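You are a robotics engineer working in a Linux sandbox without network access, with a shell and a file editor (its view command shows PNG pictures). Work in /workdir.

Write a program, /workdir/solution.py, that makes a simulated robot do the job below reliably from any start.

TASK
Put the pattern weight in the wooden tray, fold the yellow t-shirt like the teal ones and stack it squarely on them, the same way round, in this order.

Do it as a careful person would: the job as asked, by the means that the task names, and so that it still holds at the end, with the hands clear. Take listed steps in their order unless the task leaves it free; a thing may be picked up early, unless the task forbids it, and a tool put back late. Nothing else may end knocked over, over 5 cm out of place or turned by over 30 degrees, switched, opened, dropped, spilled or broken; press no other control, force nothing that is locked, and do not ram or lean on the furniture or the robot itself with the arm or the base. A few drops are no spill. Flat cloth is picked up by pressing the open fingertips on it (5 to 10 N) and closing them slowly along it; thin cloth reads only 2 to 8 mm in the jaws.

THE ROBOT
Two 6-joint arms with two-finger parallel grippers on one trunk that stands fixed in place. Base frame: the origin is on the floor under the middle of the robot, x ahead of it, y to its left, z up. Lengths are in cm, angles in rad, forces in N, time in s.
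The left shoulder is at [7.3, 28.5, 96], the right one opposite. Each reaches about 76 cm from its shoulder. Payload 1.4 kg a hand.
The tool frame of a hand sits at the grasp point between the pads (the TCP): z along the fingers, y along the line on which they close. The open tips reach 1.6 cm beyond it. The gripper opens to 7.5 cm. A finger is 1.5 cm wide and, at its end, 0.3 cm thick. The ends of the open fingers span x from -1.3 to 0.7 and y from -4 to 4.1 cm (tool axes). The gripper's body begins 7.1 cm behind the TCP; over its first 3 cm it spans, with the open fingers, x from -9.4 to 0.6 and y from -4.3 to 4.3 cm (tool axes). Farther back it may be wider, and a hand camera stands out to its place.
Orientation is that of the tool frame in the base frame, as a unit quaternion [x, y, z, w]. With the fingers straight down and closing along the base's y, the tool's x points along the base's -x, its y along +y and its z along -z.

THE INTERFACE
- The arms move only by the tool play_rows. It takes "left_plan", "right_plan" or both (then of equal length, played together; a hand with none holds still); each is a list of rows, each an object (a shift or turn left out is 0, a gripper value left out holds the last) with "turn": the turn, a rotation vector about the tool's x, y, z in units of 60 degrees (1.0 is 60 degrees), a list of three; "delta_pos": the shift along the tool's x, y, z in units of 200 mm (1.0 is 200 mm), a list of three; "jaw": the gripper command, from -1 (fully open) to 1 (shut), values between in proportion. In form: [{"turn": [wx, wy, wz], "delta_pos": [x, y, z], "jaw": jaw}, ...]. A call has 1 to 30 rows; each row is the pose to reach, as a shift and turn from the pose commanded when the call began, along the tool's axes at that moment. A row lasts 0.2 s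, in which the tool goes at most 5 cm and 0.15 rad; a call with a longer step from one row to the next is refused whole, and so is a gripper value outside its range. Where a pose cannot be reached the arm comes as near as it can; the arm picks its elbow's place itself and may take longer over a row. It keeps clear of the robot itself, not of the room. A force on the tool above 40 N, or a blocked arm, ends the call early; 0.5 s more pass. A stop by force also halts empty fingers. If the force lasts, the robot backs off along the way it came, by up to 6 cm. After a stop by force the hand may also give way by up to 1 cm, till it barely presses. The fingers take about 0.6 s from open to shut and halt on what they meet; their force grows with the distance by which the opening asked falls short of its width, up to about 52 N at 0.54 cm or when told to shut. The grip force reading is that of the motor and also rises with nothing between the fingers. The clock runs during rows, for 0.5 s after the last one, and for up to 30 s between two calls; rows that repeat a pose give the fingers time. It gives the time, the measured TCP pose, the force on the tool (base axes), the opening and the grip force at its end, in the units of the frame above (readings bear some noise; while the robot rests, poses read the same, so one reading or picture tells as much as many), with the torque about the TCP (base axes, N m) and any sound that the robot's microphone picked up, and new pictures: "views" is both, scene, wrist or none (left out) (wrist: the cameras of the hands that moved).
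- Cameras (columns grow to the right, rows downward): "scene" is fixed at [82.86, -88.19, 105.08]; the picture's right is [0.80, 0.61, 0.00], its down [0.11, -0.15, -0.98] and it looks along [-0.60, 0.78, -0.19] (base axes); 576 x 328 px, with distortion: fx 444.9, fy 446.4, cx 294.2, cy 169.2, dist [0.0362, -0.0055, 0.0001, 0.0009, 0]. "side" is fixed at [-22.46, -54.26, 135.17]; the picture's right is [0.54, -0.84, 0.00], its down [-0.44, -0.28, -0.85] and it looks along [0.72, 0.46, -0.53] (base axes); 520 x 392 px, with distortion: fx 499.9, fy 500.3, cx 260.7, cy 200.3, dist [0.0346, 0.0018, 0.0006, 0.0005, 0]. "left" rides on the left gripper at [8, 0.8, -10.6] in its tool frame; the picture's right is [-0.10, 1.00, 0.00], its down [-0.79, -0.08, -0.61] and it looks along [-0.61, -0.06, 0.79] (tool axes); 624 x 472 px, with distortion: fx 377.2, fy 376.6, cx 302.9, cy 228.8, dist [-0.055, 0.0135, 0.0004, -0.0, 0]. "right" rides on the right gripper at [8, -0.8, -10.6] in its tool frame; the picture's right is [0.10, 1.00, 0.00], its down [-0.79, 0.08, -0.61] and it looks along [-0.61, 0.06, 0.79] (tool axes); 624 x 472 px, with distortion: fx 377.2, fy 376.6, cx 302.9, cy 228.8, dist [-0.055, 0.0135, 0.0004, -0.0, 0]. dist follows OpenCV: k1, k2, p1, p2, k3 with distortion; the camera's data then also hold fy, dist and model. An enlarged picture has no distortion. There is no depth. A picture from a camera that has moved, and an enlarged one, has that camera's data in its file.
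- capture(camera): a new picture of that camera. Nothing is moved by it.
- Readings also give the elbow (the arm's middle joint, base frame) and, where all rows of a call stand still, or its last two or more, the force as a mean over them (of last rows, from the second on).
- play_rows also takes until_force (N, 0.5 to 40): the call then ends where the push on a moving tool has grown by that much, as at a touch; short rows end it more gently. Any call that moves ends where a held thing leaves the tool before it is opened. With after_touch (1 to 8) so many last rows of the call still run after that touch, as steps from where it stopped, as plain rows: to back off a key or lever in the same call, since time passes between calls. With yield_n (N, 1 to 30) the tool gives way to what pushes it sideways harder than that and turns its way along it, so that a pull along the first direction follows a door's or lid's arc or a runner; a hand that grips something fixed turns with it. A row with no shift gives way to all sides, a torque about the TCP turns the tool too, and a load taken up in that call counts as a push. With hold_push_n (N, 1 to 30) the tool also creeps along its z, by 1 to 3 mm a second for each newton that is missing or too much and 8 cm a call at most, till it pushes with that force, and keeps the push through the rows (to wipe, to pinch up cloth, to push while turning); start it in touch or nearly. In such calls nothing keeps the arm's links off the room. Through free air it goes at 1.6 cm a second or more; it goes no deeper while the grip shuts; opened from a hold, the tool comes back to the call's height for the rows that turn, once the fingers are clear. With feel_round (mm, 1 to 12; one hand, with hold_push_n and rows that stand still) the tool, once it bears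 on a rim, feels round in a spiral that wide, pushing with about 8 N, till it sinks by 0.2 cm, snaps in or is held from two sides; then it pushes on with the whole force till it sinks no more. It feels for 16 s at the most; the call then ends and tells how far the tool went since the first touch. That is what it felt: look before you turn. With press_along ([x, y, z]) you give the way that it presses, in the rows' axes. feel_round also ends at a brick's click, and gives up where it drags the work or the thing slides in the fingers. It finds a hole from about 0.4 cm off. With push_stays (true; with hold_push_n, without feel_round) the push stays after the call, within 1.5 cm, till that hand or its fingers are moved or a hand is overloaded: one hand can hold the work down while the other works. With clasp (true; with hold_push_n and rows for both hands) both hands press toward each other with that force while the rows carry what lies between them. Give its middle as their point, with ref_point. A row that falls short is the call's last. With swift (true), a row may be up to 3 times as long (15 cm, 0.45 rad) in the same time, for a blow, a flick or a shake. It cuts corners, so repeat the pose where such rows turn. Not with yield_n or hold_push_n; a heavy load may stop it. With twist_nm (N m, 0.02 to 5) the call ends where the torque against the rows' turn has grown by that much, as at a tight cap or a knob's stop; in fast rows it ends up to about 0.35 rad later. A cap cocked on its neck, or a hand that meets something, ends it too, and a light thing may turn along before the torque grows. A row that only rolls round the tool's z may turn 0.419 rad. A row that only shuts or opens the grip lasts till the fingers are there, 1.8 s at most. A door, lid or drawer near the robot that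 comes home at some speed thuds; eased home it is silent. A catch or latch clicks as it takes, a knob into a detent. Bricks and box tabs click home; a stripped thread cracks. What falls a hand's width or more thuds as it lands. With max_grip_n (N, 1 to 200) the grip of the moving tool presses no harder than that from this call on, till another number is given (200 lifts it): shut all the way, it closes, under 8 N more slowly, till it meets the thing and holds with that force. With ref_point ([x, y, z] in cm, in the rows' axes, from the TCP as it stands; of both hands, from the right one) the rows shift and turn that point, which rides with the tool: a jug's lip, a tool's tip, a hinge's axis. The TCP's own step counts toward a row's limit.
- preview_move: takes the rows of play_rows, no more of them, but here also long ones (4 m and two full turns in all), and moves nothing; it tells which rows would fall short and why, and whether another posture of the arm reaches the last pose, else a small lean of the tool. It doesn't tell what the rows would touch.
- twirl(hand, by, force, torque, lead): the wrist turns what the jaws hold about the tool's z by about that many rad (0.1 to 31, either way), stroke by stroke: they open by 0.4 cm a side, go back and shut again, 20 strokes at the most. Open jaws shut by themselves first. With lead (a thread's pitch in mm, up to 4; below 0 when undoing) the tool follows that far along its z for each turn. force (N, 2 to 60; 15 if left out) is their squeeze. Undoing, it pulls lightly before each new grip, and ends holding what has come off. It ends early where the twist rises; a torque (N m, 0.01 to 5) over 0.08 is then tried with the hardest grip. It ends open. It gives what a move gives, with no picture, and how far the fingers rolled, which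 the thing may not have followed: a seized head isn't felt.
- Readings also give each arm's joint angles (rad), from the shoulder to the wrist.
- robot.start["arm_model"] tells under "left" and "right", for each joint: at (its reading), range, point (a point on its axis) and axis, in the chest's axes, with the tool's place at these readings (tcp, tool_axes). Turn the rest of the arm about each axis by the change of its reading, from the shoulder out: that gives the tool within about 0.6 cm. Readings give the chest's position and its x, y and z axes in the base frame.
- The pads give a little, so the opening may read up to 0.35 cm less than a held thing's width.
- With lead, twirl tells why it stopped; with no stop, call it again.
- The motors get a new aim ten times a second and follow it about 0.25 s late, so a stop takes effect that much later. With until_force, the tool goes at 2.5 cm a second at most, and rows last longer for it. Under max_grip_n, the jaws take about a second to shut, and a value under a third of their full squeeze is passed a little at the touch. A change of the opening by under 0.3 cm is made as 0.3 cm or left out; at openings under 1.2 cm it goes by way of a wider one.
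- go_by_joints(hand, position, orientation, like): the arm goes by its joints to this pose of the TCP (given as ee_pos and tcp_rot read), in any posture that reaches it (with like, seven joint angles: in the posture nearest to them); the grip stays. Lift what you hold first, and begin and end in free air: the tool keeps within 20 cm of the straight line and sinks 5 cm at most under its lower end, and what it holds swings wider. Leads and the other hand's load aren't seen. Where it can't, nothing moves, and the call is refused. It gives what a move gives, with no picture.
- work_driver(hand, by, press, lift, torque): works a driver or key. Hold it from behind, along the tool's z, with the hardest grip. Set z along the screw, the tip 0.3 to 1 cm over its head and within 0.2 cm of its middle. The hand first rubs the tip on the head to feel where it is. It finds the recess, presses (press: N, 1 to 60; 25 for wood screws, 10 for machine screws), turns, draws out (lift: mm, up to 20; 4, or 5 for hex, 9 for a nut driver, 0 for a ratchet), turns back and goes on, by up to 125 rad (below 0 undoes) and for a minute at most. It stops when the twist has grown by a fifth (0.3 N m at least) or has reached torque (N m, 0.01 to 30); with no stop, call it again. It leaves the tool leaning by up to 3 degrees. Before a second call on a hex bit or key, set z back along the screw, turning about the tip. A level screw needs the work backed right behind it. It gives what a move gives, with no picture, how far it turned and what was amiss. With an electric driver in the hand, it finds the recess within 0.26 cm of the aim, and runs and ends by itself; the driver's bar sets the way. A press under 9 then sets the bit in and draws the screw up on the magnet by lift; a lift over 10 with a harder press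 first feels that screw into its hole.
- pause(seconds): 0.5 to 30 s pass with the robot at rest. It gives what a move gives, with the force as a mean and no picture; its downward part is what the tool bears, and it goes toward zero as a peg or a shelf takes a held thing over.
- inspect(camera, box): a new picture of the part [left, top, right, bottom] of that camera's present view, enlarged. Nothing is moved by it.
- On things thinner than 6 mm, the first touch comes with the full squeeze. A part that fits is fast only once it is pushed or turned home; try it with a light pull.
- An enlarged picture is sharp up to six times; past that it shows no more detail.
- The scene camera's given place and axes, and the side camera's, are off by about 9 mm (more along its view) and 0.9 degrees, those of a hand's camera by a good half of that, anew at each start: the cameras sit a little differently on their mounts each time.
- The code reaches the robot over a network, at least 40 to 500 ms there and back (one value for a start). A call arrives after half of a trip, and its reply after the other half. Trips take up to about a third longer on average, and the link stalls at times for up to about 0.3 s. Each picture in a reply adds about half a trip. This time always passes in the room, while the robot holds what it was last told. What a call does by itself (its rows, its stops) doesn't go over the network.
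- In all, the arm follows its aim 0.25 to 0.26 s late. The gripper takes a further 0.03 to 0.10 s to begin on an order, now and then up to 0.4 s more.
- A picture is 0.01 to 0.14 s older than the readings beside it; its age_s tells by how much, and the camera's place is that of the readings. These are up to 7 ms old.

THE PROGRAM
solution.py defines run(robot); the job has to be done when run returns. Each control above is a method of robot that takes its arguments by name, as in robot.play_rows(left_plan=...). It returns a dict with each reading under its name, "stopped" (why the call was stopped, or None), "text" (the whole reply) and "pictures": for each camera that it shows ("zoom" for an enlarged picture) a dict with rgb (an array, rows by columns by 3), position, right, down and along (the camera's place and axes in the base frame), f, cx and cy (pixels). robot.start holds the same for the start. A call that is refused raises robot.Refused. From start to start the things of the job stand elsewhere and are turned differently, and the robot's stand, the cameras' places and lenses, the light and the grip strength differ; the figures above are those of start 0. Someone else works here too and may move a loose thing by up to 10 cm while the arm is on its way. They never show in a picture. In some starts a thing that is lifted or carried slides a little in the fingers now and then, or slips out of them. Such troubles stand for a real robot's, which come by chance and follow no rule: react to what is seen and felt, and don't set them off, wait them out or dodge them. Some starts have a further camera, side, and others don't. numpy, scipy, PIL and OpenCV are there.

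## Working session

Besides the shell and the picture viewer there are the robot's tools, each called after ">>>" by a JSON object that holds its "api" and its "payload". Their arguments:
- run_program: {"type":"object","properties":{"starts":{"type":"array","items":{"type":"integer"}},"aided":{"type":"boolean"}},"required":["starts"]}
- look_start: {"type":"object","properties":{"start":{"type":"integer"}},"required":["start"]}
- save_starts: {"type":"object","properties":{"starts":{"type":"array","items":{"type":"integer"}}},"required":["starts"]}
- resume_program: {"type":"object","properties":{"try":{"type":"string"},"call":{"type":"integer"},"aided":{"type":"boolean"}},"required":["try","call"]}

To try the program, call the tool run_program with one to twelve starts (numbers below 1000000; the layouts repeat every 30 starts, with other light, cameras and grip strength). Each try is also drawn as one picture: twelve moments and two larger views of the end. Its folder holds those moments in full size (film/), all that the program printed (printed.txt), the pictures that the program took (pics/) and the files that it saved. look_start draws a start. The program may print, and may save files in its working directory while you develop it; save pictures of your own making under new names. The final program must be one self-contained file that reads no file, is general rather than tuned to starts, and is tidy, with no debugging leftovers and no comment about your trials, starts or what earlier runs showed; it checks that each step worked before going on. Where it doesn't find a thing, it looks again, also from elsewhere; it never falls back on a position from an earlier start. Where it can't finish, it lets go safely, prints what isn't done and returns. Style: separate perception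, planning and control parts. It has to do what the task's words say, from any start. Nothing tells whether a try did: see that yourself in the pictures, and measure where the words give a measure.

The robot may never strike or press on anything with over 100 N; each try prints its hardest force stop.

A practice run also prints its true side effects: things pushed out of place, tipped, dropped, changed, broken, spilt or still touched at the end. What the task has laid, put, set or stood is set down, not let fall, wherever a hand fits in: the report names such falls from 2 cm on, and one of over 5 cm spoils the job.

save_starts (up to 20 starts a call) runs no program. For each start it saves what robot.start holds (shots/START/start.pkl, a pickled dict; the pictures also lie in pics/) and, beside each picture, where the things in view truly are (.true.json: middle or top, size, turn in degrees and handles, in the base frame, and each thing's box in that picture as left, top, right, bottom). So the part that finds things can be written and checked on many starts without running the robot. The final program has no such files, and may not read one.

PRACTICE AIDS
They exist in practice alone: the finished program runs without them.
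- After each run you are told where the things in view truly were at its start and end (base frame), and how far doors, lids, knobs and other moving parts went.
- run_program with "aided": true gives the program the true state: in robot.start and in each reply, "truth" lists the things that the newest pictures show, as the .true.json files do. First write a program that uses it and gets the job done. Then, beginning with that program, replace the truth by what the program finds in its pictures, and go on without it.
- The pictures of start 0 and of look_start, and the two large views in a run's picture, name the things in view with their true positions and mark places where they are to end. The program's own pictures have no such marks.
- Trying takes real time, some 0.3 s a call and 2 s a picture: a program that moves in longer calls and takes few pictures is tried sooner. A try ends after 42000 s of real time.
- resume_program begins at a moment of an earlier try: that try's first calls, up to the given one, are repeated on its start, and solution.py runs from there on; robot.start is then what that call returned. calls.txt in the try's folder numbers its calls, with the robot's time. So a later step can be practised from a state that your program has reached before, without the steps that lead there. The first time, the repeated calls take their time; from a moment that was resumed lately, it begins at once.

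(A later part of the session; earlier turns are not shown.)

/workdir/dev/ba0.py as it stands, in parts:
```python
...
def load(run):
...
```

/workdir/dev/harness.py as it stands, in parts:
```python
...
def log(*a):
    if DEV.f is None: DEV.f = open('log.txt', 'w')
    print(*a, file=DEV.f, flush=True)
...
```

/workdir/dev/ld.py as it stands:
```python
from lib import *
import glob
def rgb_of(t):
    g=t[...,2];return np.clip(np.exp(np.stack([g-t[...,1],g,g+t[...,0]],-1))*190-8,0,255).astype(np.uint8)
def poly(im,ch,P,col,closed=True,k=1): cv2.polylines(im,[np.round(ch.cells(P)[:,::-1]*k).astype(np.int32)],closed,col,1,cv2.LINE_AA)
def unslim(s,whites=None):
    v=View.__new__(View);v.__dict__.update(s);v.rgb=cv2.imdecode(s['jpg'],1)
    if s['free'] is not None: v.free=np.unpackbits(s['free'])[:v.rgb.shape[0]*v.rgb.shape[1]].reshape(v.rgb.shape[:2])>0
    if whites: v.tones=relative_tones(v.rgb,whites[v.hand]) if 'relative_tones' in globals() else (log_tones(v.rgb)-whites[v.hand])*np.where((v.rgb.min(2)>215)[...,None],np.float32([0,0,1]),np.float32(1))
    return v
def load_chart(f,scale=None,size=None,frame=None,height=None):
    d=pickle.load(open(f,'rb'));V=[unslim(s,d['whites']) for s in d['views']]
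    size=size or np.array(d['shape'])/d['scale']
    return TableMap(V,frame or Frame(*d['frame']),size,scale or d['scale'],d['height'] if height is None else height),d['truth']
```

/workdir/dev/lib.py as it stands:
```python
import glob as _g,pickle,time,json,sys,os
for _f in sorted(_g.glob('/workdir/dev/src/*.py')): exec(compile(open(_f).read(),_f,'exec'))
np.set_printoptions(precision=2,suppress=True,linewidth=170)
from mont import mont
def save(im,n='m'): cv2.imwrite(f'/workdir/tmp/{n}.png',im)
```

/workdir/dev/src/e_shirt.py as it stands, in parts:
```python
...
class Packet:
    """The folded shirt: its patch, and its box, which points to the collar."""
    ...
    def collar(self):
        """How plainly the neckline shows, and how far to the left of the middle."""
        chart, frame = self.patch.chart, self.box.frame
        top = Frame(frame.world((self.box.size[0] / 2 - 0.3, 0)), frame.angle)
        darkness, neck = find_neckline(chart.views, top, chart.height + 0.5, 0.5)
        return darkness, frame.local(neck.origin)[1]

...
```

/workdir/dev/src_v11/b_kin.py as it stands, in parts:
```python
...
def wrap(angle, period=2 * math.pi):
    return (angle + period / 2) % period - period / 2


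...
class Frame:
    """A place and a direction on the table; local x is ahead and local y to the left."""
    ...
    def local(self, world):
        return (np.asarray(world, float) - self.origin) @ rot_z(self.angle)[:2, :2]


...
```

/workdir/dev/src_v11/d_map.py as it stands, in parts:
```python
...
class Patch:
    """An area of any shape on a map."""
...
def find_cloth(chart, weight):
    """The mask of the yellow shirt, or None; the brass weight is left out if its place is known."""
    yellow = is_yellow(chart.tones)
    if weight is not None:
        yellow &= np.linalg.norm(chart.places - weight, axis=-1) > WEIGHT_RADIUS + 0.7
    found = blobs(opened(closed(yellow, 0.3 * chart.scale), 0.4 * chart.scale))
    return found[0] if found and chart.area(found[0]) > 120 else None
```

View /workdir/tmp/m.png

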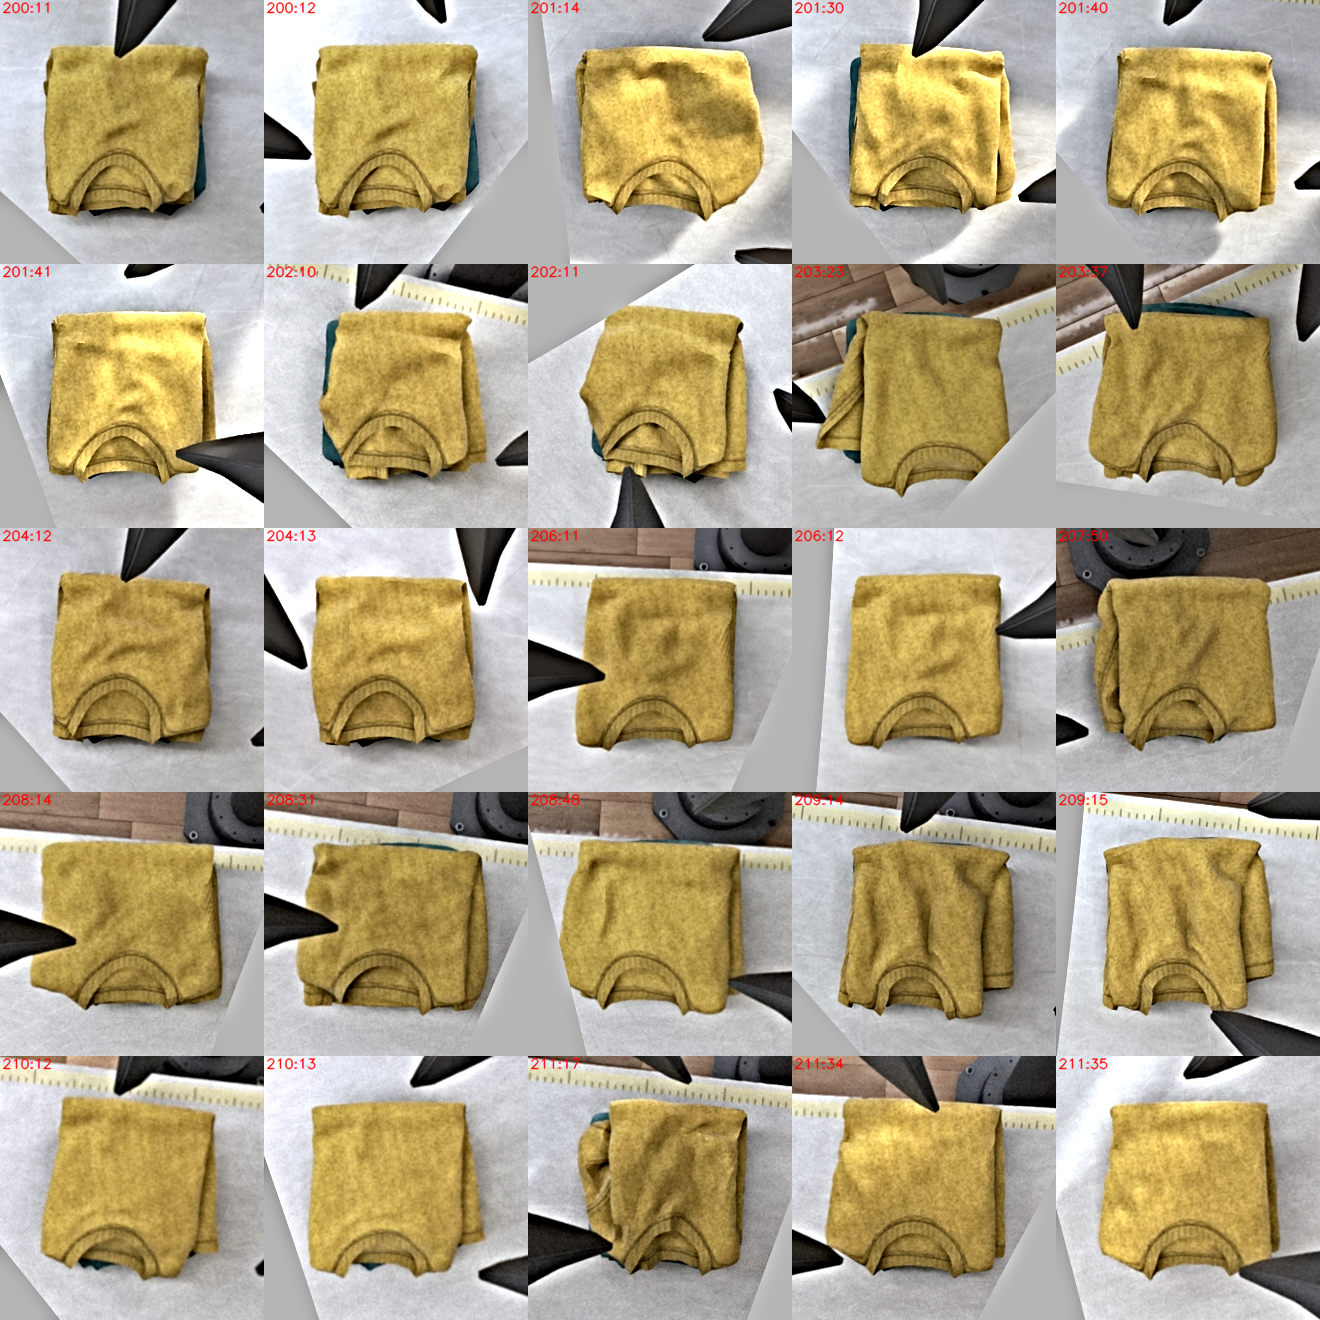

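```bash
cd /workdir/dev; for s in 200 201 203 204 206 208 209 210 211; do echo $s; grep "^PROFILE\|^PACKET" ../runs/048_start$s/log.txt | cut -c1-135; done; python3 t49.py 048 | cut -c1-110 | head -19; python3 t49.py 044 045 046 048 | tail -9
```

```text
200
PROFILE -1.3 37.2 2:7.7/8.1 6:8.3/7.6 12:8.8/8.0 18:8.7/8.0 22:8.4/7.9 26:8.1/8.2 30:7.6/7.8 33:7.4/7.3 35:7.1/7.2
PACKET 201 [55.  -6.6] 17 [18.6 18.2] PILE [ 37. -27.] 4 [18.6 17.1] t(39.0 -26.3 7) 0(39.3 -25.6 5)
201
PROFILE -0.3 37.7 2:7.3/6.9 6:7.3/7.6 12:7.1/7.9 18:7.9/8.9 22:8.6/8.8 26:8.9/8.8 30:8.8/8.6 33:8.4/8.4 35:8.2/8.1
PACKET 222 [54.4 -0.7] -3 [18.2 18.7] PILE [ 42.5 -22. ] 6 [18.4 16.8] t(44.3 -22.0 6) 0(44.8 -21.4 4)
PROFILE -1.5 37.0 2:7.1/6.9 6:7.7/7.5 12:7.9/7.6 18:7.6/7.7 22:7.6/7.4 26:7.2/7.3 30:6.8/7.1 33:6.6/7.0 35:6.2/6.0
PACKET 488 [52.2 -0.9] -3 [17.8 16.4] PILE [ 43.5 -22.2] 8 [18.4 16.8] t(45.4 -22.3 10) 0(45.8 -21.6 8)
PROFILE -1.2 37.2 2:8.0/8.2 6:8.3/8.1 12:8.2/8.2 18:8.1/8.0 22:7.8/7.9 26:7.7/7.7 30:7.3/7.5 33:6.7/7.0 35:6.4/6.8
PACKET 673 [52.8 -1.4] -3 [18.3 17.4] PILE [ 41.4 -23.3] 5 [18.5 16.7] t(43.2 -23.3 5) 0(43.6 -22.8 4)
203
PROFILE -0.9 37.5 2:7.3/7.0 6:7.7/7.6 12:8.5/7.9 18:8.6/8.1 22:8.2/8.2 26:8.2/8.2 30:8.2/8.3 33:8.1/8.2 35:7.2/7.9
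PROFILE -0.7 37.5 2:7.7/6.7 6:7.5/7.1 12:7.7/7.4 18:7.7/7.6 22:7.2/7.5 26:7.1/7.2 30:7.3/7.2 33:7.5/7.0 35:7.3/7.2
PACKET 363 [56.2 12. ] -36 [19.3 17.5] PILE [ 54.9 -14.1] 25 [18.5 17.1] t(55.1 -14.0 26) 0(54.9 -13.7 24)
PROFILE -2.7 35.9 2:7.6/7.0 6:7.3/7.8 12:8.3/8.3 18:8.4/8.7 22:8.4/8.3 26:8.3/8.1 30:8.2/7.8 33:8.0/8.6 35:5.8/6.1
PACKET 622 [54.3 13.8] -35 [18.6 18.7] PILE [55.7 -8.9] 21 [19.3 17. ] t(55.8 -8.6 18) 0(55.1 -9.0 16)
PROFILE -0.8 38.0 2:8.1/6.5 6:7.3/6.7 12:8.0/7.8 18:8.0/7.9 22:7.8/7.7 26:7.6/7.6 30:7.3/7.6 33:7.0/7.3 35:6.8/7.1
204
PROFILE -0.8 37.5 2:8.2/8.5 6:7.1/7.4 12:7.9/8.1 18:7.5/7.8 22:7.3/7.5 26:6.9/7.2 30:8.1/6.9 33:8.1/6.8 35:6.4/6.6
PACKET 210 [55.3 -3.9] -2 [17.6 17. ] PILE [ 37.3 -25.3] 5 [18.3 16.7] t(39.2 -25.4 6) 0(39.6 -24.9 5)
206
PROFILE -0.6 37.6 2:7.3/7.9 6:6.7/7.6 12:7.6/7.9 18:7.8/7.9 22:7.6/7.7 26:7.6/7.7 30:7.9/7.6 33:7.8/7.4 35:8.1/7.5
PACKET 205 [60.1 -5.5] 5 [19.8 17. ] PILE [ 39.3 -25.3] 3 [18.6 16.7] t(39.8 -25.9 4) 0(40.3 -25.6 0)
208
PROFILE -0.7 36.9 2:7.5/7.4 6:7.6/7.1 12:7.4/6.4 18:8.6/8.6 22:8.8/8.6 26:9.1/8.9 30:9.1/9.1 33:9.1/8.4 35:8.7/7.7
PACKET 211 [ 61.8 -12.6] 13 [18.3 18.8] PILE [ 38.6 -26.2] 5 [18.5 16.8] t(38.9 -26.4 6) 0(39.3 -25.9 2)
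PROFILE -2.1 36.1 2:7.9/6.3 6:8.0/6.9 12:8.5/8.4 18:8.4/8.4 22:8.0/7.9 26:7.9/8.2 30:7.9/7.7 33:7.7/7.2 35:7.2/5.9
PACKET 485 [ 59.6 -11.6] 16 [17.7 19.2] PILE [ 39.9 -25.8] 8 [18.5 16.9] t(40.1 -25.9 8) 0(40.5 -25.3 6)
PROFILE -1.5 36.9 2:7.8/6.7 6:7.9/7.7 12:8.3/8.7 18:8.3/8.8 22:8.1/8.4 26:8.2/8.0 30:8.1/7.9 33:8.3/7.5 35:7.9/7.0
PACKET 789 [ 62.4 -11.9] 19 [18.8 19.9] PILE [ 37.8 -25.7] 4 [18.5 16.7] t(38.0 -25.9 4) 0(38.4 -25.6 3)
209
PROFILE -0.3 37.6 2:7.9/7.9 6:7.9/8.0 12:8.2/8.5 18:8.0/8.3 22:7.9/7.9 26:7.1/7.3 30:7.7/7.4 33:7.9/6.8 35:8.0/6.5
PACKET 265 [61.7 -5.8] 8 [19.2 19.5] PILE [ 41.4 -23.5] 8 [18.4 17. ] t(41.8 -23.1 9) 0(42.2 -22.5 7)
210
PROFILE -0.4 37.5 2:7.3/9.1 6:7.4/7.4 12:7.8/8.4 18:7.8/8.2 22:7.7/7.7 26:7.7/7.7 30:7.5/7.5 33:7.2/6.9 35:7.0/6.6
PACKET 235 [ 62.2 -10.5] 15 [18.4 17.5] PILE [ 42.2 -21.4] 7 [18.8 17.9] t(42.2 -21.3 7) 0(43.3 -21.9 1)
211
PROFILE -1.4 37.3 2:7.3/6.4 6:7.1/6.8 12:7.5/7.5 18:7.8/7.3 22:7.9/7.2 26:7.8/7.8 30:8.0/8.7 33:8.1/7.6 35:8.1/6.0
PACKET 310 [55.4 -7.1] 16 [16.7 19.2] PILE [ 38. -26.] 7 [18.5 16.8] t(37.7 -26.4 7) 0(38.2 -25.8 3)
PROFILE -2.0 36.5 2:6.7/6.5 6:7.2/6.9 12:8.2/7.9 18:8.1/8.2 22:8.1/8.2 26:8.1/8.3 30:8.3/8.3 33:8.4/8.3 35:8.2/6.6
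PACKET 629 [55.6 -6.6] 4 [19.1 19.3] PILE [ 35.1 -28.7] 4 [18.3 16.7] t(34.9 -29.1 3) 0(35.4 -28.8 1)
048 200 11 n-h -2.3 ->  0.5 dn [-0.2  0.7] dh [ 0.3 -2.2] dxW  0.8 dxT  0.5 apart 11.2 w 0.61 0.58 z [ 0.7  0.
048 201 14 n-h -1.4 -> -0.0 dn [-0.3  0.9] dh [ 1.1 -0.5] dxW -0.6 dxT -0.4 apart 11.6 w 0.42 0.62 z [ 0.5  0.
048 201 30 n-h  1.3 -> -0.3 dn [ 0.2 -0.1] dh [ 3.3  1.5] dxW  0.3 dxT  0.4 apart 12.1 w 0.50 0.68 z [ 0.1 -0.
048 201 40 n-h -1.3 -> -1.4 dn [ 0.3 -0.2] dh [ 0.8 -0.1] dxW  0.3 dxT  0.4 apart 11.2 w 0.60 0.55 z [ 0.3  0.
048 202 10 n-h -0.5 -> -1.3 dn [ 4.4  0.6] dh [ 1.8  1.4] dxW  0.6 dxT  0.6 apart 11.0 w 0.62 0.52 z [-0.1  0.
048 203 23 n-h  1.0 ->  5.7 dn [ 3.5  1.6] dh [-0.1 -3.1] dxW  0.7 dxT  1.7 apart 11.9 w 0.65 0.40 z [ 0.6  0.
048 203 37 n-h -0.3 ->  0.6 dn [-0.3 -0.9] dh [ 1.6 -1.8] dxW -0.1 dxT  0.3 apart 11.9 w 0.70 0.68 z [ 0.5  1.
048 204 12 n-h -2.3 -> -0.8 dn [ 2.5 -1. ] dh [-0.2 -2.5] dxW  0.5 dxT  0.4 apart 11.3 w 0.54 0.60 z [ 0.1  0.
048 206 11 n-h -3.6 -> -0.8 dn [ 0.5  1.4] dh [ 1.1 -1.4] dxW  0.1 dxT -0.4 apart 12.2 w 0.55 0.60 z [ 0.5  0.
048 207 50 n-h -2.4 ->  1.0 dn [ 4.3  0.7] dh [ 1.5 -2.8] dxW -0.2 dxT -0.8 apart 10.3 w 0.40 0.51 z [ 0.4  0.
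048 208 14 n-h -2.8 -> -3.1 dn [-0.5  0.3] dh [ 1.   0.6] dxW -0.2 dxT -0.3 apart 11.5 w 0.65 0.65 z [ 0.9  0.
048 208 31 n-h -2.0 -> -0.9 dn [ 4.4  0.1] dh [ 0.8 -0.9] dxW  0.7 dxT  0.4 apart 11.2 w 0.56 0.74 z [ 0.8  0.
048 208 48 n-h -2.0 -> -0.4 dn [ 0.1 -0.5] dh [ 1.4 -2.1] dxW -0.1 dxT -0.7 apart 11.1 w 0.50 0.68 z [ 0.7  0.
048 209 14 n-h -3.8 ->  0.3 dn [ 0.2  2. ] dh [ 1.7 -2.1] dxW -0.2 dxT  0.4 apart 11.2 w 0.56 0.45 z [ 0.7  0.
048 210 12 n-h -1.4 -> -1.7 dn [ 3.  -0.7] dh [-0.4 -0.4] dxW  0.4 dxT  0.1 apart 11.8 w 0.53 0.68 z [ 0.5  0.
048 211 17 n-h -2.3 ->  0.1 dn [ 3.4  1.2] dh [ 0.4 -1.2] dxW -0.4 dxT -0.8 apart 9.6 w 0.55 0.70 z [ 0.6  0.5
048 211 34 n-h -2.5 ->  0.4 dn [-0.7  0.1] dh [-0.  -2.8] dxW  0.2 dxT -0.2 apart 11.8 w 0.55 0.67 z [ 0.4  0.
1.56 1.73 [ 1.4  1.8] [np.float64(-0.37), np.float64(0.69), np.float64(-0.09), np.float64(0.04), np.float64(0.
final ~ 1, init, dxW, dxT-dxW, turn
site
[ 1.75  1.67] +- [ 0.26  0.85] res 1.88
[-9.53  5.44 -3.5  -0.28  0.15] +- [ 4.29  1.84  3.1   0.09  0.09] res 1.71
[ 0.64  2.06] +- [ 0.16  0.53] res 1.16
[-1.11  0.39] +- [ 0.18  0.6 ] res 1.32
[ 0.82 -1.59] +- [ 0.16  0.39] res 1.15
[-1.08 -0.2 ] +- [ 0.18  0.45] res 1.33
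[ 0.77 -1.4  -0.31] +- [ 0.16  0.41  0.23] res 1.14
[-1.06 -0.3   0.16] +- [ 0.19  0.48  0.27] res 1.34
```

```bash
cd /workdir/dev; cat > t54.py <<'E'
import glob,re,sys,numpy as np
np.set_printoptions(precision=1,suppress=True,linewidth=200,sign=' ')
N=lambda l:[float(x) for x in re.findall(r'-?\d+\.?\d*',l)];R=[]
for run in sys.argv[1:]:
  for d in sorted(glob.glob(f'../runs/{run}_start*')):
    cur=None
    for l in open(d+'/log.txt'):
        if l.startswith('MARK flat'): cur=dict(t=[],s=[],f=[],p=None,n=int(d.split('start')[1]));R.append(cur)
        if cur is None: continue
        if l.startswith('TURN'): cur['t'].append(N(l))
        if l.startswith('SWEEP'): cur['s'].append(N(l)[0])
        if l.startswith('PROFILE'): cur['p']={int(a):float(b)+float(c) for a,b,c in re.findall(r'(\d+):(-?[\d.]+)/(-?[\d.]+)',l)}
        if l.startswith('FLAWS'): cur['f'].append(N(l))
A=np.array([[c['t'][0][2],c['t'][1][2],c['t'][0][1],c['t'][1][1],max(c['p'][k] for k in(22,26,30)),max(c['p'][k] for k in(6,12,18)),c['p'].get(33,0),c['f'][0][1],c['f'][1][1] if len(c['f'])>1 else np.nan,c['f'][1][-1] if len(c['f'])>1 else np.nan,max(c['s'] or [0]),sum(t[1]>20 for t in c['t'][2:]),c['n']] for c in R if c['p'] and c['f']])
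A=A[np.argsort(A[:,4])];print('across1 across2 x1 x2 | upper lower w33 | table pile necky | sweep extra');print(A)
def reg(y,*X):
    k=np.isfinite(y);M=np.c_[np.ones(len(y)),np.array(X).T][k];y=y[k];c,*_=np.linalg.lstsq(M,y,rcond=None);r=y-M@c;s=r.std()*np.sqrt(len(y)/(len(y)-M.shape[1]));print(c.round(2).tolist(),'+-',(s*np.sqrt(np.diag(np.linalg.inv(M.T@M)))).round(2).tolist(),'res %.2f'%s)
B=A[(A[:,10]<20)&(A[:,11]==0)];reg(B[:,4],B[:,0]-18,B[:,1]-18);reg(A[:,8],A[:,4]-16,A[:,5]-16);reg(A[:,8],A[:,7]-18)
E
python3 t54.py 044 045 046 048
```

```text
across1 across2 x1 x2 | upper lower w33 | table pile necky | sweep extra
[[ 17.4  17.   28.7  29.2  14.2  15.4  13.   15.5   nan   nan   0.    0.  205. ]
 [ 17.7  18.5  23.5  29.9  14.6  14.9  14.5  17.3  17.6  -1.2   4.    0.  202. ]
 [ 21.4  16.7  29.2  28.2  14.7  14.8  13.4  16.5   nan   nan   4.    0.   83. ]
 [ 18.8  17.6  25.5  25.4  14.7  15.3  14.5  17.2  20.6   2.5   4.    0.  203. ]
 [ 18.6  16.7  24.2  26.4  15.   15.5  13.6  16.2  18.   -1.3   4.    0.  201. ]
 [ 17.4  15.7  23.5  29.3  15.   15.7  13.9  16.3  17.5   1.5   0.    0.  115. ]
 [ 21.4  17.8  28.7  27.4  15.   15.4  14.3  18.5   nan   nan   4.    0.  184. ]
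 [ 17.8  17.7  23.4  24.   15.   16.   14.9  17.2  17.5  -1.2   4.    0.  204. ]
 [ 17.5  15.4  25.1  26.6  15.1  16.   13.3  16.6   nan   nan   4.    0.   54. ]
 [ 16.6  19.   27.9  30.   15.2  16.3  14.2  17.1  17.5   0.3   4.    0.  183. ]
 [ 16.1  17.9  27.5  22.8  15.2  15.9  13.1  17.4   nan   nan   4.    0.  187. ]
 [ 21.6  17.8  28.5  27.1  15.2  16.4  14.5  17.7  19.3   2.5   0.    0.  189. ]
 [ 18.3  18.1  23.   28.   15.2  15.4  14.2  16.9  16.   -0.2  27.    0.   50. ]
 [ 15.4  20.4  24.6  27.9  15.2  16.8  14.2  17.6  20.   -2.3   0.    0.  188. ]
 [ 18.6  17.3  23.6  27.9  15.3  15.6  14.   15.8  17.1  -1.5   4.    0.   61. ]
 [ 17.7  17.   22.6  31.   15.4  16.4  15.3  17.5  18.9   1.    4.    0.  179. ]
 [ 16.2  20.8  22.6  29.2  15.4  16.4  14.8  17.6  20.3   0.8  27.    0.  195. ]
 [ 18.3  17.5  25.   30.7  15.4  16.2  14.1  17.5  19.2  -1.8   4.    0.  210. ]
 [ 17.6  17.3  29.9  28.1  15.5  15.9  14.3  18.    nan   nan   4.    0.  203. ]
 [ 18.8  18.5  24.7  28.9  15.5  16.2  14.9  17.2  17.8  -1.5   4.    0.  185. ]
 [ 18.3  21.1  22.1  28.4  15.5  15.7  15.2  17.2  17.   -0.3   4.    0.  206. ]
 [ 20.6  17.5  26.7  24.2  15.5  15.8  15.4  16.7  17.   -1.    4.    0.  185. ]
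 [ 19.1  17.1  25.8  22.1  15.6  16.2  15.7  17.1  18.2   1.2   0.    0.  134. ]
 [ 19.6  18.7  27.1  25.3  15.6  15.7  15.8  18.5  18.5   2.5   4.    0.  184. ]
 [ 18.5  17.9  23.4  26.5  15.6  15.7  14.6  16.8  17.8   2.5   4.    0.  168. ]
 [ 18.4  19.8  25.8  26.   15.7  16.2  14.4  17.6  17.7   0.5   4.    0.  161. ]
 [ 17.8  18.6  25.2  27.9  15.7  15.9  15.1  18.5  17.    0.2   4.    0.  197. ]
 [ 18.3  17.2  24.5  23.6  15.7  16.4  13.7  17.6  18.5  -1.2   0.    0.  201. ]
 [ 18.5  15.8  23.8  28.7  15.8  16.   14.7  16.9  19.5  -1.2   0.    0.  195. ]
 [ 16.7  19.1  24.6  25.6  15.8  16.   14.8  17.8   nan   nan   4.    0.  107. ]
 [ 17.5  16.4  22.3  26.6  15.8  16.2  14.4  17.   17.    0.   27.    0.  160. ]
 [ 18.8  19.6  27.   30.2  15.8  16.3  14.3  17.4  18.6   2.    4.    0.  189. ]
 [ 20.9  15.7  28.2  30.9  15.8  16.7  14.7  19.3  18.7  -1.7  27.    0.  209. ]
 [ 18.5  17.4  25.4  26.5  15.9  16.1  16.   17.8   nan   nan   4.    0.  107. ]
 [ 17.8  17.8  23.   25.6  15.9  16.2  14.8  17.3  17.   -1.    4.    0.  173. ]
 [ 21.3  19.5  29.   27.2  15.9  16.3  14.8  18.   18.1  -0.5   4.    0.   83. ]
 [ 19.   21.3  30.1  28.3  16.   17.2  15.   19.9   nan   nan   4.    0.   57. ]
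 [ 17.1  16.1  28.4  30.   16.   15.6  15.4  18.1  19.5  -1.2  18.    0.  207. ]
 [ 15.8  20.6  24.7  28.5  16.   17.8  13.2  18.6   nan   nan  11.    0.  160. ]
 [ 17.8  16.   26.7  23.1  16.   16.4  13.2  17.1  19.6   2.   27.    0.   54. ]
 [ 16.5  21.2  30.9  28.5  16.1  16.9  14.9  19.5  20.6   0.    4.    0.  208. ]
 [ 21.7  18.7  28.7  24.7  16.1  15.9  15.7  18.2   nan   nan   4.    0.  184. ]
 [ 18.4  18.7  25.6  30.4  16.2  16.2  14.6  18.9   nan   nan   4.    0.  188. ]
 [ 16.3  21.2  22.6  28.7  16.2  16.6  14.7  18.2  19.5   2.5  27.    0.  188. ]
 [ 17.3  20.4  23.   27.8  16.3  16.8  14.7  18.1  17.6  -0.8   4.    0.  200. ]
 [ 17.7  15.6  22.1  30.1  16.3  16.5  14.   18.6  17.8   1.   11.    0.  182. ]
 [ 16.8  16.9  25.3  30.8  16.3  16.5  15.6  18.2  19.    2.5   4.    0.  192. ]
 [ 17.5  18.5  30.4  23.8  16.4  17.3  15.7  17.9  18.3  -0.2   4.    0.   57. ]
 [ 17.2  21.1  22.7  28.9  16.4  16.4  15.8  19.    nan   nan   4.    0.  183. ]
 [ 20.8  17.3  27.6  30.9  16.4  16.4  15.9  16.9  17.7  -0.7   4.    0.  149. ]
 [ 22.3  20.2  29.   27.4  16.5  16.7  16.3  18.4   nan   nan   4.    0.  203. ]
 [ 18.4  20.9  27.4  29.1  16.5  17.1  15.8  20.   20.1  -0.7   4.    0.  208. ]
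 [ 19.2  20.8  27.7  28.6  16.5  16.5  15.   17.9  19.2   2.5   4.    0.  161. ]
 [ 20.5  21.9  28.5  28.9  16.6  16.3  16.7  19.5  19.5   0.2   4.    0.  211. ]
 [ 16.8  15.9  22.2  30.9  16.7  16.6  15.8  18.3  19.2  -0.2  27.    0.  187. ]
 [ 15.1  20.1  24.3  26.   16.7  15.1  15.7  19.5  18.3   1.   27.    0.  211. ]
 [ 18.1  16.8  24.6  30.8  16.7  17.1  16.6  18.6  20.3   0.2   4.    0.  203. ]
 [ 17.7  17.5  24.8  26.9  16.8  16.4  14.4  19.2   nan   nan  11.    0.  120. ]
 [ 21.5  20.1  28.6  27.4  16.8  17.   16.5  19.8   nan   nan   4.    0.  187. ]
 [ 16.4  20.6  23.6  28.5  16.9  16.4  15.4  18.9  21.3   1.5   4.    0.  188. ]
 [ 21.5  18.3  28.3  24.1  16.9  16.6  15.3  18.8  19.2   2.    4.    0.   34. ]
 [ 18.2  18.1  25.   25.4  17.   17.   15.3  17.8  18.8   0.2   4.    0.  191. ]
 [ 16.6  14.1  22.7  22.7  17.   17.3  14.5  18.3  19.8   1.8  11.    1.  168. ]
 [ 16.9  18.   25.9  22.6  17.   16.4  17.3  18.2  19.5   2.2  11.    0.  192. ]
 [ 19.2  17.5  29.8  28.9  17.1  16.4  16.8  17.8  18.7   1.   11.    0.  167. ]
 [ 17.8  15.5  27.   27.2  17.3  16.5  16.6  18.4  19.7  -0.2  11.    0.  156. ]
 [ 20.3  14.7  26.1  24.8  17.4  16.3  15.9  17.5  19.1   1.5   4.    0.  199. ]
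 [ 19.5  15.   27.6  30.8  17.5  16.7  16.7  19.3   nan   nan  11.    0.  207. ]
 [ 16.7  16.8  30.2  26.9  17.6  16.7  16.5  19.   18.3  -0.3  11.    0.  184. ]
 [ 18.1  17.   23.4  23.   17.7  14.7  16.6  16.6  17.3  -0.    4.    0.  115. ]
 [ 18.4  19.3  24.3  25.6  17.7  16.8  16.8  18.6  20.2  -0.5  11.    0.  201. ]
 [ 16.5  17.5  25.9  30.6  18.2  17.2  17.5  18.9  20.4   0.3  11.    0.  208. ]]
[16.04, 0.0, 0.01] +- [0.12, 0.07, 0.06] res 0.88
[18.41, 0.26, 0.85] +- [0.15, 0.19, 0.27] res 1.02
[18.79, 0.7] +- [0.14, 0.15] res 1.00
```

```bash
cd /workdir/dev; python3 t40.py 048 2>&1 | cut -c1-170 | head -30; cat src/f_shirt.py
```

```text
048_start200 ch11 top 3.8 open 0.27 neck [ 7.4 -2.4] z1.0 x -9.8 8.5 y -9.4 8.4 | size [18.4 17.6] j1.1 cr 0.07 n0.060 [ 0.2 -0.8]
048_start200 ch12 top 3.8 open 0.27 neck [ 7.4 -2.3] z0.9 x -9.7 8.7 y -9.3 8.1 | size [18.4 17.7] j1.3 cr 0.06 n0.055 [ 0.2 -0.8]
048_start201 ch14 top 4.1 open 0.3 neck [8.  0.1] z1.0 x -9.4 8.1 y -8.4 9.1 | size [18.3 20.2] j1.9 cr 0.26 n0.057 [ 0.4 -0.5]
048_start201 ch30 top 4.0 open 0.28 neck [ 7.5 -0. ] z1.0 x -10.2 8.1 y -8.3 10.6 | size [17.9 18. ] j1.7 cr 0.40 n0.038 [ 0.7 -1.3]
048_start201 ch40 top 3.6 open 0.28 neck [ 8.3 -0.8] z0.9 x -9.5 8.2 y -9.2 10.0 | size [18.2 18.5] j1.2 cr 0.37 n0.064 [ 0.7 -1.2]
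048_start201 ch41 top 3.5 open 0.29 neck [ 8.3 -0.8] z0.9 x -9.5 8.2 y -9.2 10.0 | size [18.1 18.6] j1.2 cr 0.26 n0.058 [ 0.7 -1.5]
048_start202 ch10 top 4.2 open 0.26 neck [ 8.  -0.6] z1.8 x -9.3 9.5 y -6.2 10.6 | size [18.4 17.6] j1.8 cr 0.17 n0.060 [-0.5 -1.2]
048_start202 ch11 top 4.2 open 0.27 neck [ 7.9 -0.7] z1.8 x -9.4 9.4 y -6.1 10.4 | size [18.4 17.8] j1.9 cr 0.12 n0.070 [-0.3 -1.5]
048_start203 ch23 top 3.8 open 0.3 neck [9.6 2.3] z0.2 x -9.1 9.6 y -11.7 9.4 | size [19.5 20.6] j2.4 cr 0.17 n0.040 [1.5 2.5]
048_start203 ch37 top 3.5 open 0.3 neck [8.5 0.4] z0.9 x -9.2 9.4 y -9.3 9.5 | size [18.5 20.3] j1.9 cr 0.08 n0.071 [-0.   0.2]
048_start204 ch12 top 3.9 open 0.27 neck [ 8.1 -2.3] z0.9 x -9.6 9.1 y -9.1 8.6 | size [17.9 17.5] j0.7 cr 0.12 n0.079 [-0.1 -1.3]
048_start204 ch13 top 3.9 open 0.28 neck [ 8.2 -2.1] z0.9 x -9.5 9.3 y -9.1 8.7 | size [18.1 17.6] j0.8 cr 0.12 n0.076 [-0.1 -1.3]
048_start206 ch11 top 3.6 open 0.27 neck [ 8.9 -1.4] z0.3 x -9.5 8.8 y -8.9 8.8 | size [18.8 17. ] j1.8 cr 0.20 n0.075 [ 1.2 -0.3]
048_start206 ch12 top 3.6 open 0.27 neck [ 9.  -1.3] z0.3 x -9.3 8.7 y -8.8 8.7 | size [18.8 17.1] j1.8 cr 0.14 n0.074 [ 1.2 -0.5]
048_start207 ch50 top 4.0 open 0.29 neck [ 8.4 -2. ] z0.7 x -9.1 8.0 y -9.2 9.1 | size [18.3 19.5] j1.8 cr 0.13 n0.060 [ 0.7 -1.3]
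048_start208 ch14 top 3.2 open 0.31 neck [ 8.4 -0.7] z0.8 x -8.7 8.5 y -11.0 10.1 | size [17.9 20.4] j1.5 cr 0.03 n0.051 [0.9 0.3]
048_start208 ch31 top 3.2 open 0.31 neck [ 8.4 -1.3] z0.7 x -8.7 9.7 y -10.2 9.8 | size [17.8 20.6] j1.4 cr 0.02 n0.040 [1.7 0. ]
048_start208 ch48 top 3.6 open 0.31 neck [ 8.7 -1.4] z0.6 x -9.1 8.1 y -8.9 9.5 | size [18.4 20.1] j1.1 cr 0.11 n0.075 [ 0.7 -0.8]
048_start209 ch14 top 3.9 open 0.28 neck [ 9.  -1.1] z0.2 x -8.4 8.3 y -10.1 9.6 | size [18.9 18.7] j1.0 cr 0.26 n0.061 [ 1.4 -1.8]
048_start209 ch15 top 3.9 open 0.29 neck [ 9.1 -1. ] z0.2 x -8.4 8.4 y -10.0 9.6 | size [18.9 18.6] j1.2 cr 0.18 n0.059 [ 1.7 -1.7]
048_start210 ch12 top 3.8 open 0.28 neck [ 8.2 -3.3] z0.2 x -10.3 7.0 y -10.5 9.1 | size [18.7 19.2] j1.6 cr 0.01 n0.045 [ 1.7 -1.8]
048_start210 ch13 top 3.8 open 0.29 neck [ 8.1 -3.4] z0.2 x -10.4 6.9 y -10.5 8.9 | size [18.8 18.9] j1.7 cr 0.04 n0.041 [ 2.  -0.5]
048_start211 ch17 top 4.5 open 0.27 neck [8.1 0.6] z0.2 x -9.6 7.9 y -6.1 9.9 | size [18.5 18.3] j1.6 cr 0.29 n0.039 [0.7 1. ]
048_start211 ch34 top 3.5 open 0.3 neck [ 8.6 -0.8] z0.5 x -10.2 7.5 y -10.6 9.3 | size [18.8 19.5] j1.5 cr 0.02 n0.049 [1.2 0.2]
048_start211 ch35 top 3.5 open 0.31 neck [ 8.5 -0.9] z0.4 x -10.2 7.6 y -10.6 9.3 | size [18.7 19.6] j1.6 cr 0.05 n0.046 [1. 0.]


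# ======================================================================================
# Planning: holding and laying cloth
# ======================================================================================

def workable(reach, poses, lean):
    """Whether the hands can get to these poses and press on the table there, with no more than this lean."""
    if not poses or any(abs(pose.lean) > lean for pose in poses.values()):
        return False
    pressed, raised = (reach.settle(shifted(poses, height * UP), Reach.LEVEL, poses) for height in (-1.4, 10))
    return bool(pressed and raised) and travel_plan(REST, {hand: reach.joints(hand, pose) for hand, pose in raised.items()})[0] > 0


def pinch_poses(reach, places, closing, slack):
    """Poses that pinch at a place per hand and close along a direction, as far as the slack lets them turn; or None."""
    options = []
    for tilt in (0.0, 0.3, 0.6):
        wanted = {}
        for hand, place in places.items():
            turn = np.clip(closing_yaw(hand, place, closing) - outward(hand, place), -slack, slack)
            wanted[hand] = Pose(at_height(place, 0.0), outward(hand, place) + turn, tilt)
        poses = reach.settle(wanted, Reach.LEVEL)
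        if workable(reach, poses, 0.25):
            flaw = 8 * max(max(abs(pose.lean) for pose in poses.values()) - 0.06, 0) + max(4.5 - reach.gap(poses), 0)
            if flaw == 0:
                return poses
            options.append((flaw + tilt, poses))
    return min(options, key=lambda option: option[0])[1] if options else None


def single_pinch(reach, place, closing):
    """The pose of the hand that best closes along a direction at this place."""
    options = []
    for hand in HANDS:
        poses = reach.settle({hand: Pose(at_height(place, 0.0), closing_yaw(hand, place, closing))}, Reach.LEVEL)
        if workable(reach, poses, 0.1):
            askew = abs(wrap(poses[hand].yaw + math.pi / 2 - closing, math.pi))
            options.append((2 * askew + abs(poses[hand].tilt) + 0.02 * reach_distance(hand, place), poses))
    if not options:
        raise Blocked('the cloth is out of reach')
    return min(options, key=lambda option: option[0])[1]


def edge_pinches(reach, places, closing, tilt):
    """Poses that pinch side by side, tilted toward each other, and both close along a direction."""
    for turned in (None, *HANDS):
        wanted = {}
        for hand, place in places.items():
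            yaw = closing + SIDE[hand] * math.pi / (2 if hand == turned else -2)
            wanted[hand] = Pose(at_height(place, 0), outward(hand, place) + wrap(yaw - outward(hand, place)), -0.2 if hand == turned else tilt)
        poses = reach.settle(wanted, np.array([4.0, 0.7, 8.0]))
        if poses and max(abs(poses[hand].yaw - wanted[hand].yaw) for hand in HANDS) < 0.6:
            return poses
    raise Blocked('the edge of the cloth is out of reach')


def pair_frame(places):
    """The frame midway between a place per hand, turned so that the left hand's lies to its left."""
    left, right = places['left'][:2], places['right'][:2]
    return Frame((left + right) / 2, wrap(bearing(left - right) - math.pi / 2))


def uncrossed(places):
    """Two places shared out so that the arms need not cross."""
    return dict(zip(HANDS, sorted(places, key=lambda place: -place[1])))


class Span:
    """Two hands that hold an edge of cloth between them, each turned to that edge about as it was at the pinch."""

    def __init__(self, poses):
        self.frame = pair_frame({hand: pose.tip for hand, pose in poses.items()})
        self.width = length(poses['left'].tip - poses['right'].tip)
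        self.turns = {hand: np.clip(wrap(pose.yaw - self.frame.angle), -0.5, 0.5) for hand, pose in poses.items()}

    def at(self, frame, along, height):
        lean = np.clip((26 - self.width) / 40, 0, 0.25)
        return {hand: Pose(at_height(frame.world((along, SIDE[hand] * self.width / 2)), height),
                           frame.angle + self.turns[hand], 0.15, SIDE[hand] * lean) for hand in HANDS}

    def loosely_at(self, frame, height):
        """The same places, with the fingers pointing away from their shoulders."""
        return {hand: Pose(pose.tip, outward(hand, pose.tip), 0.3) for hand, pose in self.at(frame, 0, height).items()}

    def limit(self, reach, frame, distances, height, slant):
        """The first of these distances along the frame at which the hands slant no more than this, or else the least."""
        options = []
        for along in distances:
            poses = reach.settle(self.at(frame, along, height))
            if poses:
                options.append((max(pose.slant() for pose in poses.values()), along))
                if options[-1][0] < slant:
                    return along
        if not options:
            raise Blocked('there is no room to lay the cloth')
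        return min(options, key=lambda option: option[0] + 0.03 * abs(option[1] - distances[0]))[1]


def between(first, second, share):
    return Frame(first.origin + share * (second.origin - first.origin), first.angle + share * wrap(second.angle - first.angle))


def carry_over(poses, goals, profile, end_height, lean=0.0):
    """Stations that carry pinched cloth to a goal per hand; the profile gives shares of the way and heights."""
    stations = []
    for share, rise in profile:
        stations.append({})
        for hand, pose in poses.items():
            way = goals[hand] - pose.tip[:2]
            back = share * lean * (unit(way) @ heading(pose.yaw + math.pi / 2))
            stations[-1][hand] = Pose(at_height(pose.tip[:2] + share * way, rise + share * end_height), pose.yaw, pose.tilt, pose.lean - back)
    return stations


def arc_profile(height):
    return [((1 - math.cos(angle)) / 2, height * math.sin(angle)) for angle in np.linspace(0, math.pi, 9)[1:]]


def roll_profile(height):
    return [(share, height * rise) for share, rise in ((0.03, 0.3), (0.12, 0.7), (0.25, 1), (0.75, 1), (0.9, 0.6), (1, 0))]
```

```bash
cd /workdir/dev; cat t50.py | cut -c1-330; head -12 t40.py | cut -c1-330
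```

```text
# collar notch in the strip vs truth
from ld import *
import re
R=[];S=[]
for run in sys.argv[1:]:
  for d in sorted(glob.glob(f'../runs/{run}_start*')):
    L=open(d+'/log.txt').read().split('\n');ch=None
    for i,l in enumerate(L):
        if l.startswith('CHART'): ch=l.split()[1]
        if l.startswith('LIE'): ang=math.radians(float(l.split(']')[1].split()[0]))
        if not l.startswith('PROFILE'): continue
        G=E=None;nx=None;W=None
        for m in L[i+1:]:
            h=re.findall(r'\|([lr]) \[([^\]]*)\] e\[([^\]]*)\] F\[[^\]]*\] w([\d.]+)',m)
            if m.startswith('PINCH'): W=np.array([[float(x) for x in s.split(',')] for s in re.findall(r"\(array\(\[([^\]]*)\]",m)])
            if 'pinch/follow' in m: G=np.array([x[1].split() for x in h],float)
            if 'roll_collar/glide' in m: E=np.array([x[1].split() for x in h],float)
            if m.startswith('CHART'): nx=m.split()[1];break
        if E is None or nx is None: continue
        c0,T0=load_chart(f'{d}/{ch}.pkl');c1,T1=load_chart(f'{d}/{nx}.pkl');y0,y1=T0['yellow t-shirt'],T1['yellow t-shirt']
        p0=Patch(c0,find_cloth(c0,None));p1=Patch(c1,find_cloth(c1,None));F=Frame(W.mean(0),ang)
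        S.append(dict(name=d[8:]+nx[:4],o0=F.local(p0.outline),o1=F.local(p1.outline),W=F.local(W),G=F.local(G[:,:2]),E=F.local(E[:,:2]),n0=F.local(y0['neck'][:2]),n1=F.local(y1['neck'][:2]),c0=F.local(np.array(y0['own_corners'])[:,:2]),c1=F.local(np.array(y1['own_corners'])[:,:2]),k0=F.local(np.array(y0['corners'])[:,:2]),m0=F.
pickle.dump(S,open('/tmp/S.pkl','wb'))
from ld import *
import re
def shade(ch,places):
    S,W=[],[]
    for layer,weight in zip(ch.layers,ch.weights):
        f,c=(ndimage.gaussian_filter(layer[...,2],w*ch.scale) for w in (0.25,0.9))
        S.append(np.abs(ch.sample(f-c,places)));W.append(ch.sample(weight*ndimage.minimum_filter(weight>0,4*ch.scale),places))
    return weighted_median(np.array(S),np.array(W))
for run in sys.argv[1:]:
  for d in sorted(glob.glob(f'../runs/{run}_start*')):
    for f in sorted(glob.glob(d+'/ch*flaw.pkl')):
        ch,T=load_chart(f);a=0
```

```bash
cd /workdir/dev; python3 t50.py 044 045 046 048; cat > t55.py <<'E'
from ld import *
np.set_printoptions(precision=1,suppress=True,linewidth=200,sign=' ')
S=pickle.load(open('/tmp/S.pkl','rb'));R=[]
ys=np.arange(-6,6.01,0.25);T=np.interp(np.abs(ys),[0,2,3.9,7],[-1.5,-1.2,0,-1.8])
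for s in S:
    d,c=s['name'].split('ch');f=glob.glob(f'../runs/{d}/ch{int(c)+2:02d}_flaw.pkl')
    if not f: continue
    t=pickle.load(open(f[0],'rb'))['truth'];y=t['yellow t-shirt'];p=t['folded teal t-shirt'];F=Frame(np.array(p['centre'][:2]),math.radians(p['yaw']+90))
    o=s['o0'];end=lambda Y:np.array([o[(np.abs(o[:,1]-y)<0.2),0].max(initial=-8) for y in Y])
    sh=np.arange(-2.5,2.6,0.1);e=[np.abs((r:=end(ys+k)-T)-np.median(r)).mean() for k in sh];k=sh[np.argmin(e)]
    mid=lambda a,b:np.median([(o[np.abs(o[:,0]-x)<1,1].max()+o[np.abs(o[:,0]-x)<1,1].min())/2 for x in range(a,b,2)])
    hem=mid(-31,-19);move=(s['E']-s['G']).mean(0)[1]
    ch,_=load_chart(f[0]);pk=Packet(Patch(ch,find_cloth(ch,None)),F.angle)
    R.append((int(d[:3]),int(d[9:]),k,move-hem,F.local(y['neck'][:2])[1],F.local(y['centre'][:2])[1],pk.collar()[1],pk.box.size[1],math.degrees(wrap(pk.box.frame.angle-F.angle))))
R=np.array(R);pickle.dump(R,open('/tmp/R55.pkl','wb'))
print('run start k move | neck centre seen width angle')
for r in (44,45,46,48): print(R[R[:,0]==r].mean(0),R[R[:,0]==r].std(0)[2:])
np.set_printoptions(precision=2)
def reg(y,*X):
    A=np.c_[np.ones(len(y)),np.array(X).T];c,*_=np.linalg.lstsq(A,y,rcond=None);r=y-A@c;s=r.std()*np.sqrt(len(y)/(len(y)-A.shape[1]));print(c,'+-',s*np.sqrt(np.diag(np.linalg.inv(A.T@A))),'res %.2f'%s)
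for j in (4,5,6,8): reg(R[:,j],R[:,2],R[:,3])
reg(R[:,4]-R[:,5],R[:,2],R[:,3]);reg(R[:,4]-R[:,5],R[:,6])
E
python3 t55.py
```

```text
run start k move | neck centre seen width angle
[44.  91.6  0.3  0.5  0.1  0.4  0.3 18.1 -2.2] [ 0.6  0.5  1.7  0.6  1.1  1.1  2.3]
[ 45.  175.3   0.2   0.    0.6   0.5   0.2  18.   -3.7] [ 0.5  0.6  1.9  0.5  1.5  0.9  2.4]
[ 46.  186.9  -0.1   0.3   1.2   0.5   1.1  19.   -1.2] [ 0.7  0.4  2.   0.6  1.2  1.   3.5]
[ 48.  205.5  -0.1   1.7  -0.9   0.1  -0.5  19.   -2.2] [ 0.7  0.8  1.3  0.6  1.1  1.2  2.8]
[ 1.05 -1.68 -1.05] +- [ 0.29  0.33  0.26] res 1.56
[ 0.47 -0.26 -0.17] +- [ 0.11  0.13  0.1 ] res 0.61
[ 0.78 -0.82 -0.6 ] +- [ 0.23  0.26  0.21] res 1.25
[-2.01 -0.59 -0.17] +- [ 0.56  0.65  0.51] res 3.09
[ 0.57 -1.42 -0.88] +- [ 0.21  0.24  0.19] res 1.14
[-0.35  0.76] +- [ 0.15  0.11] res 1.09
```

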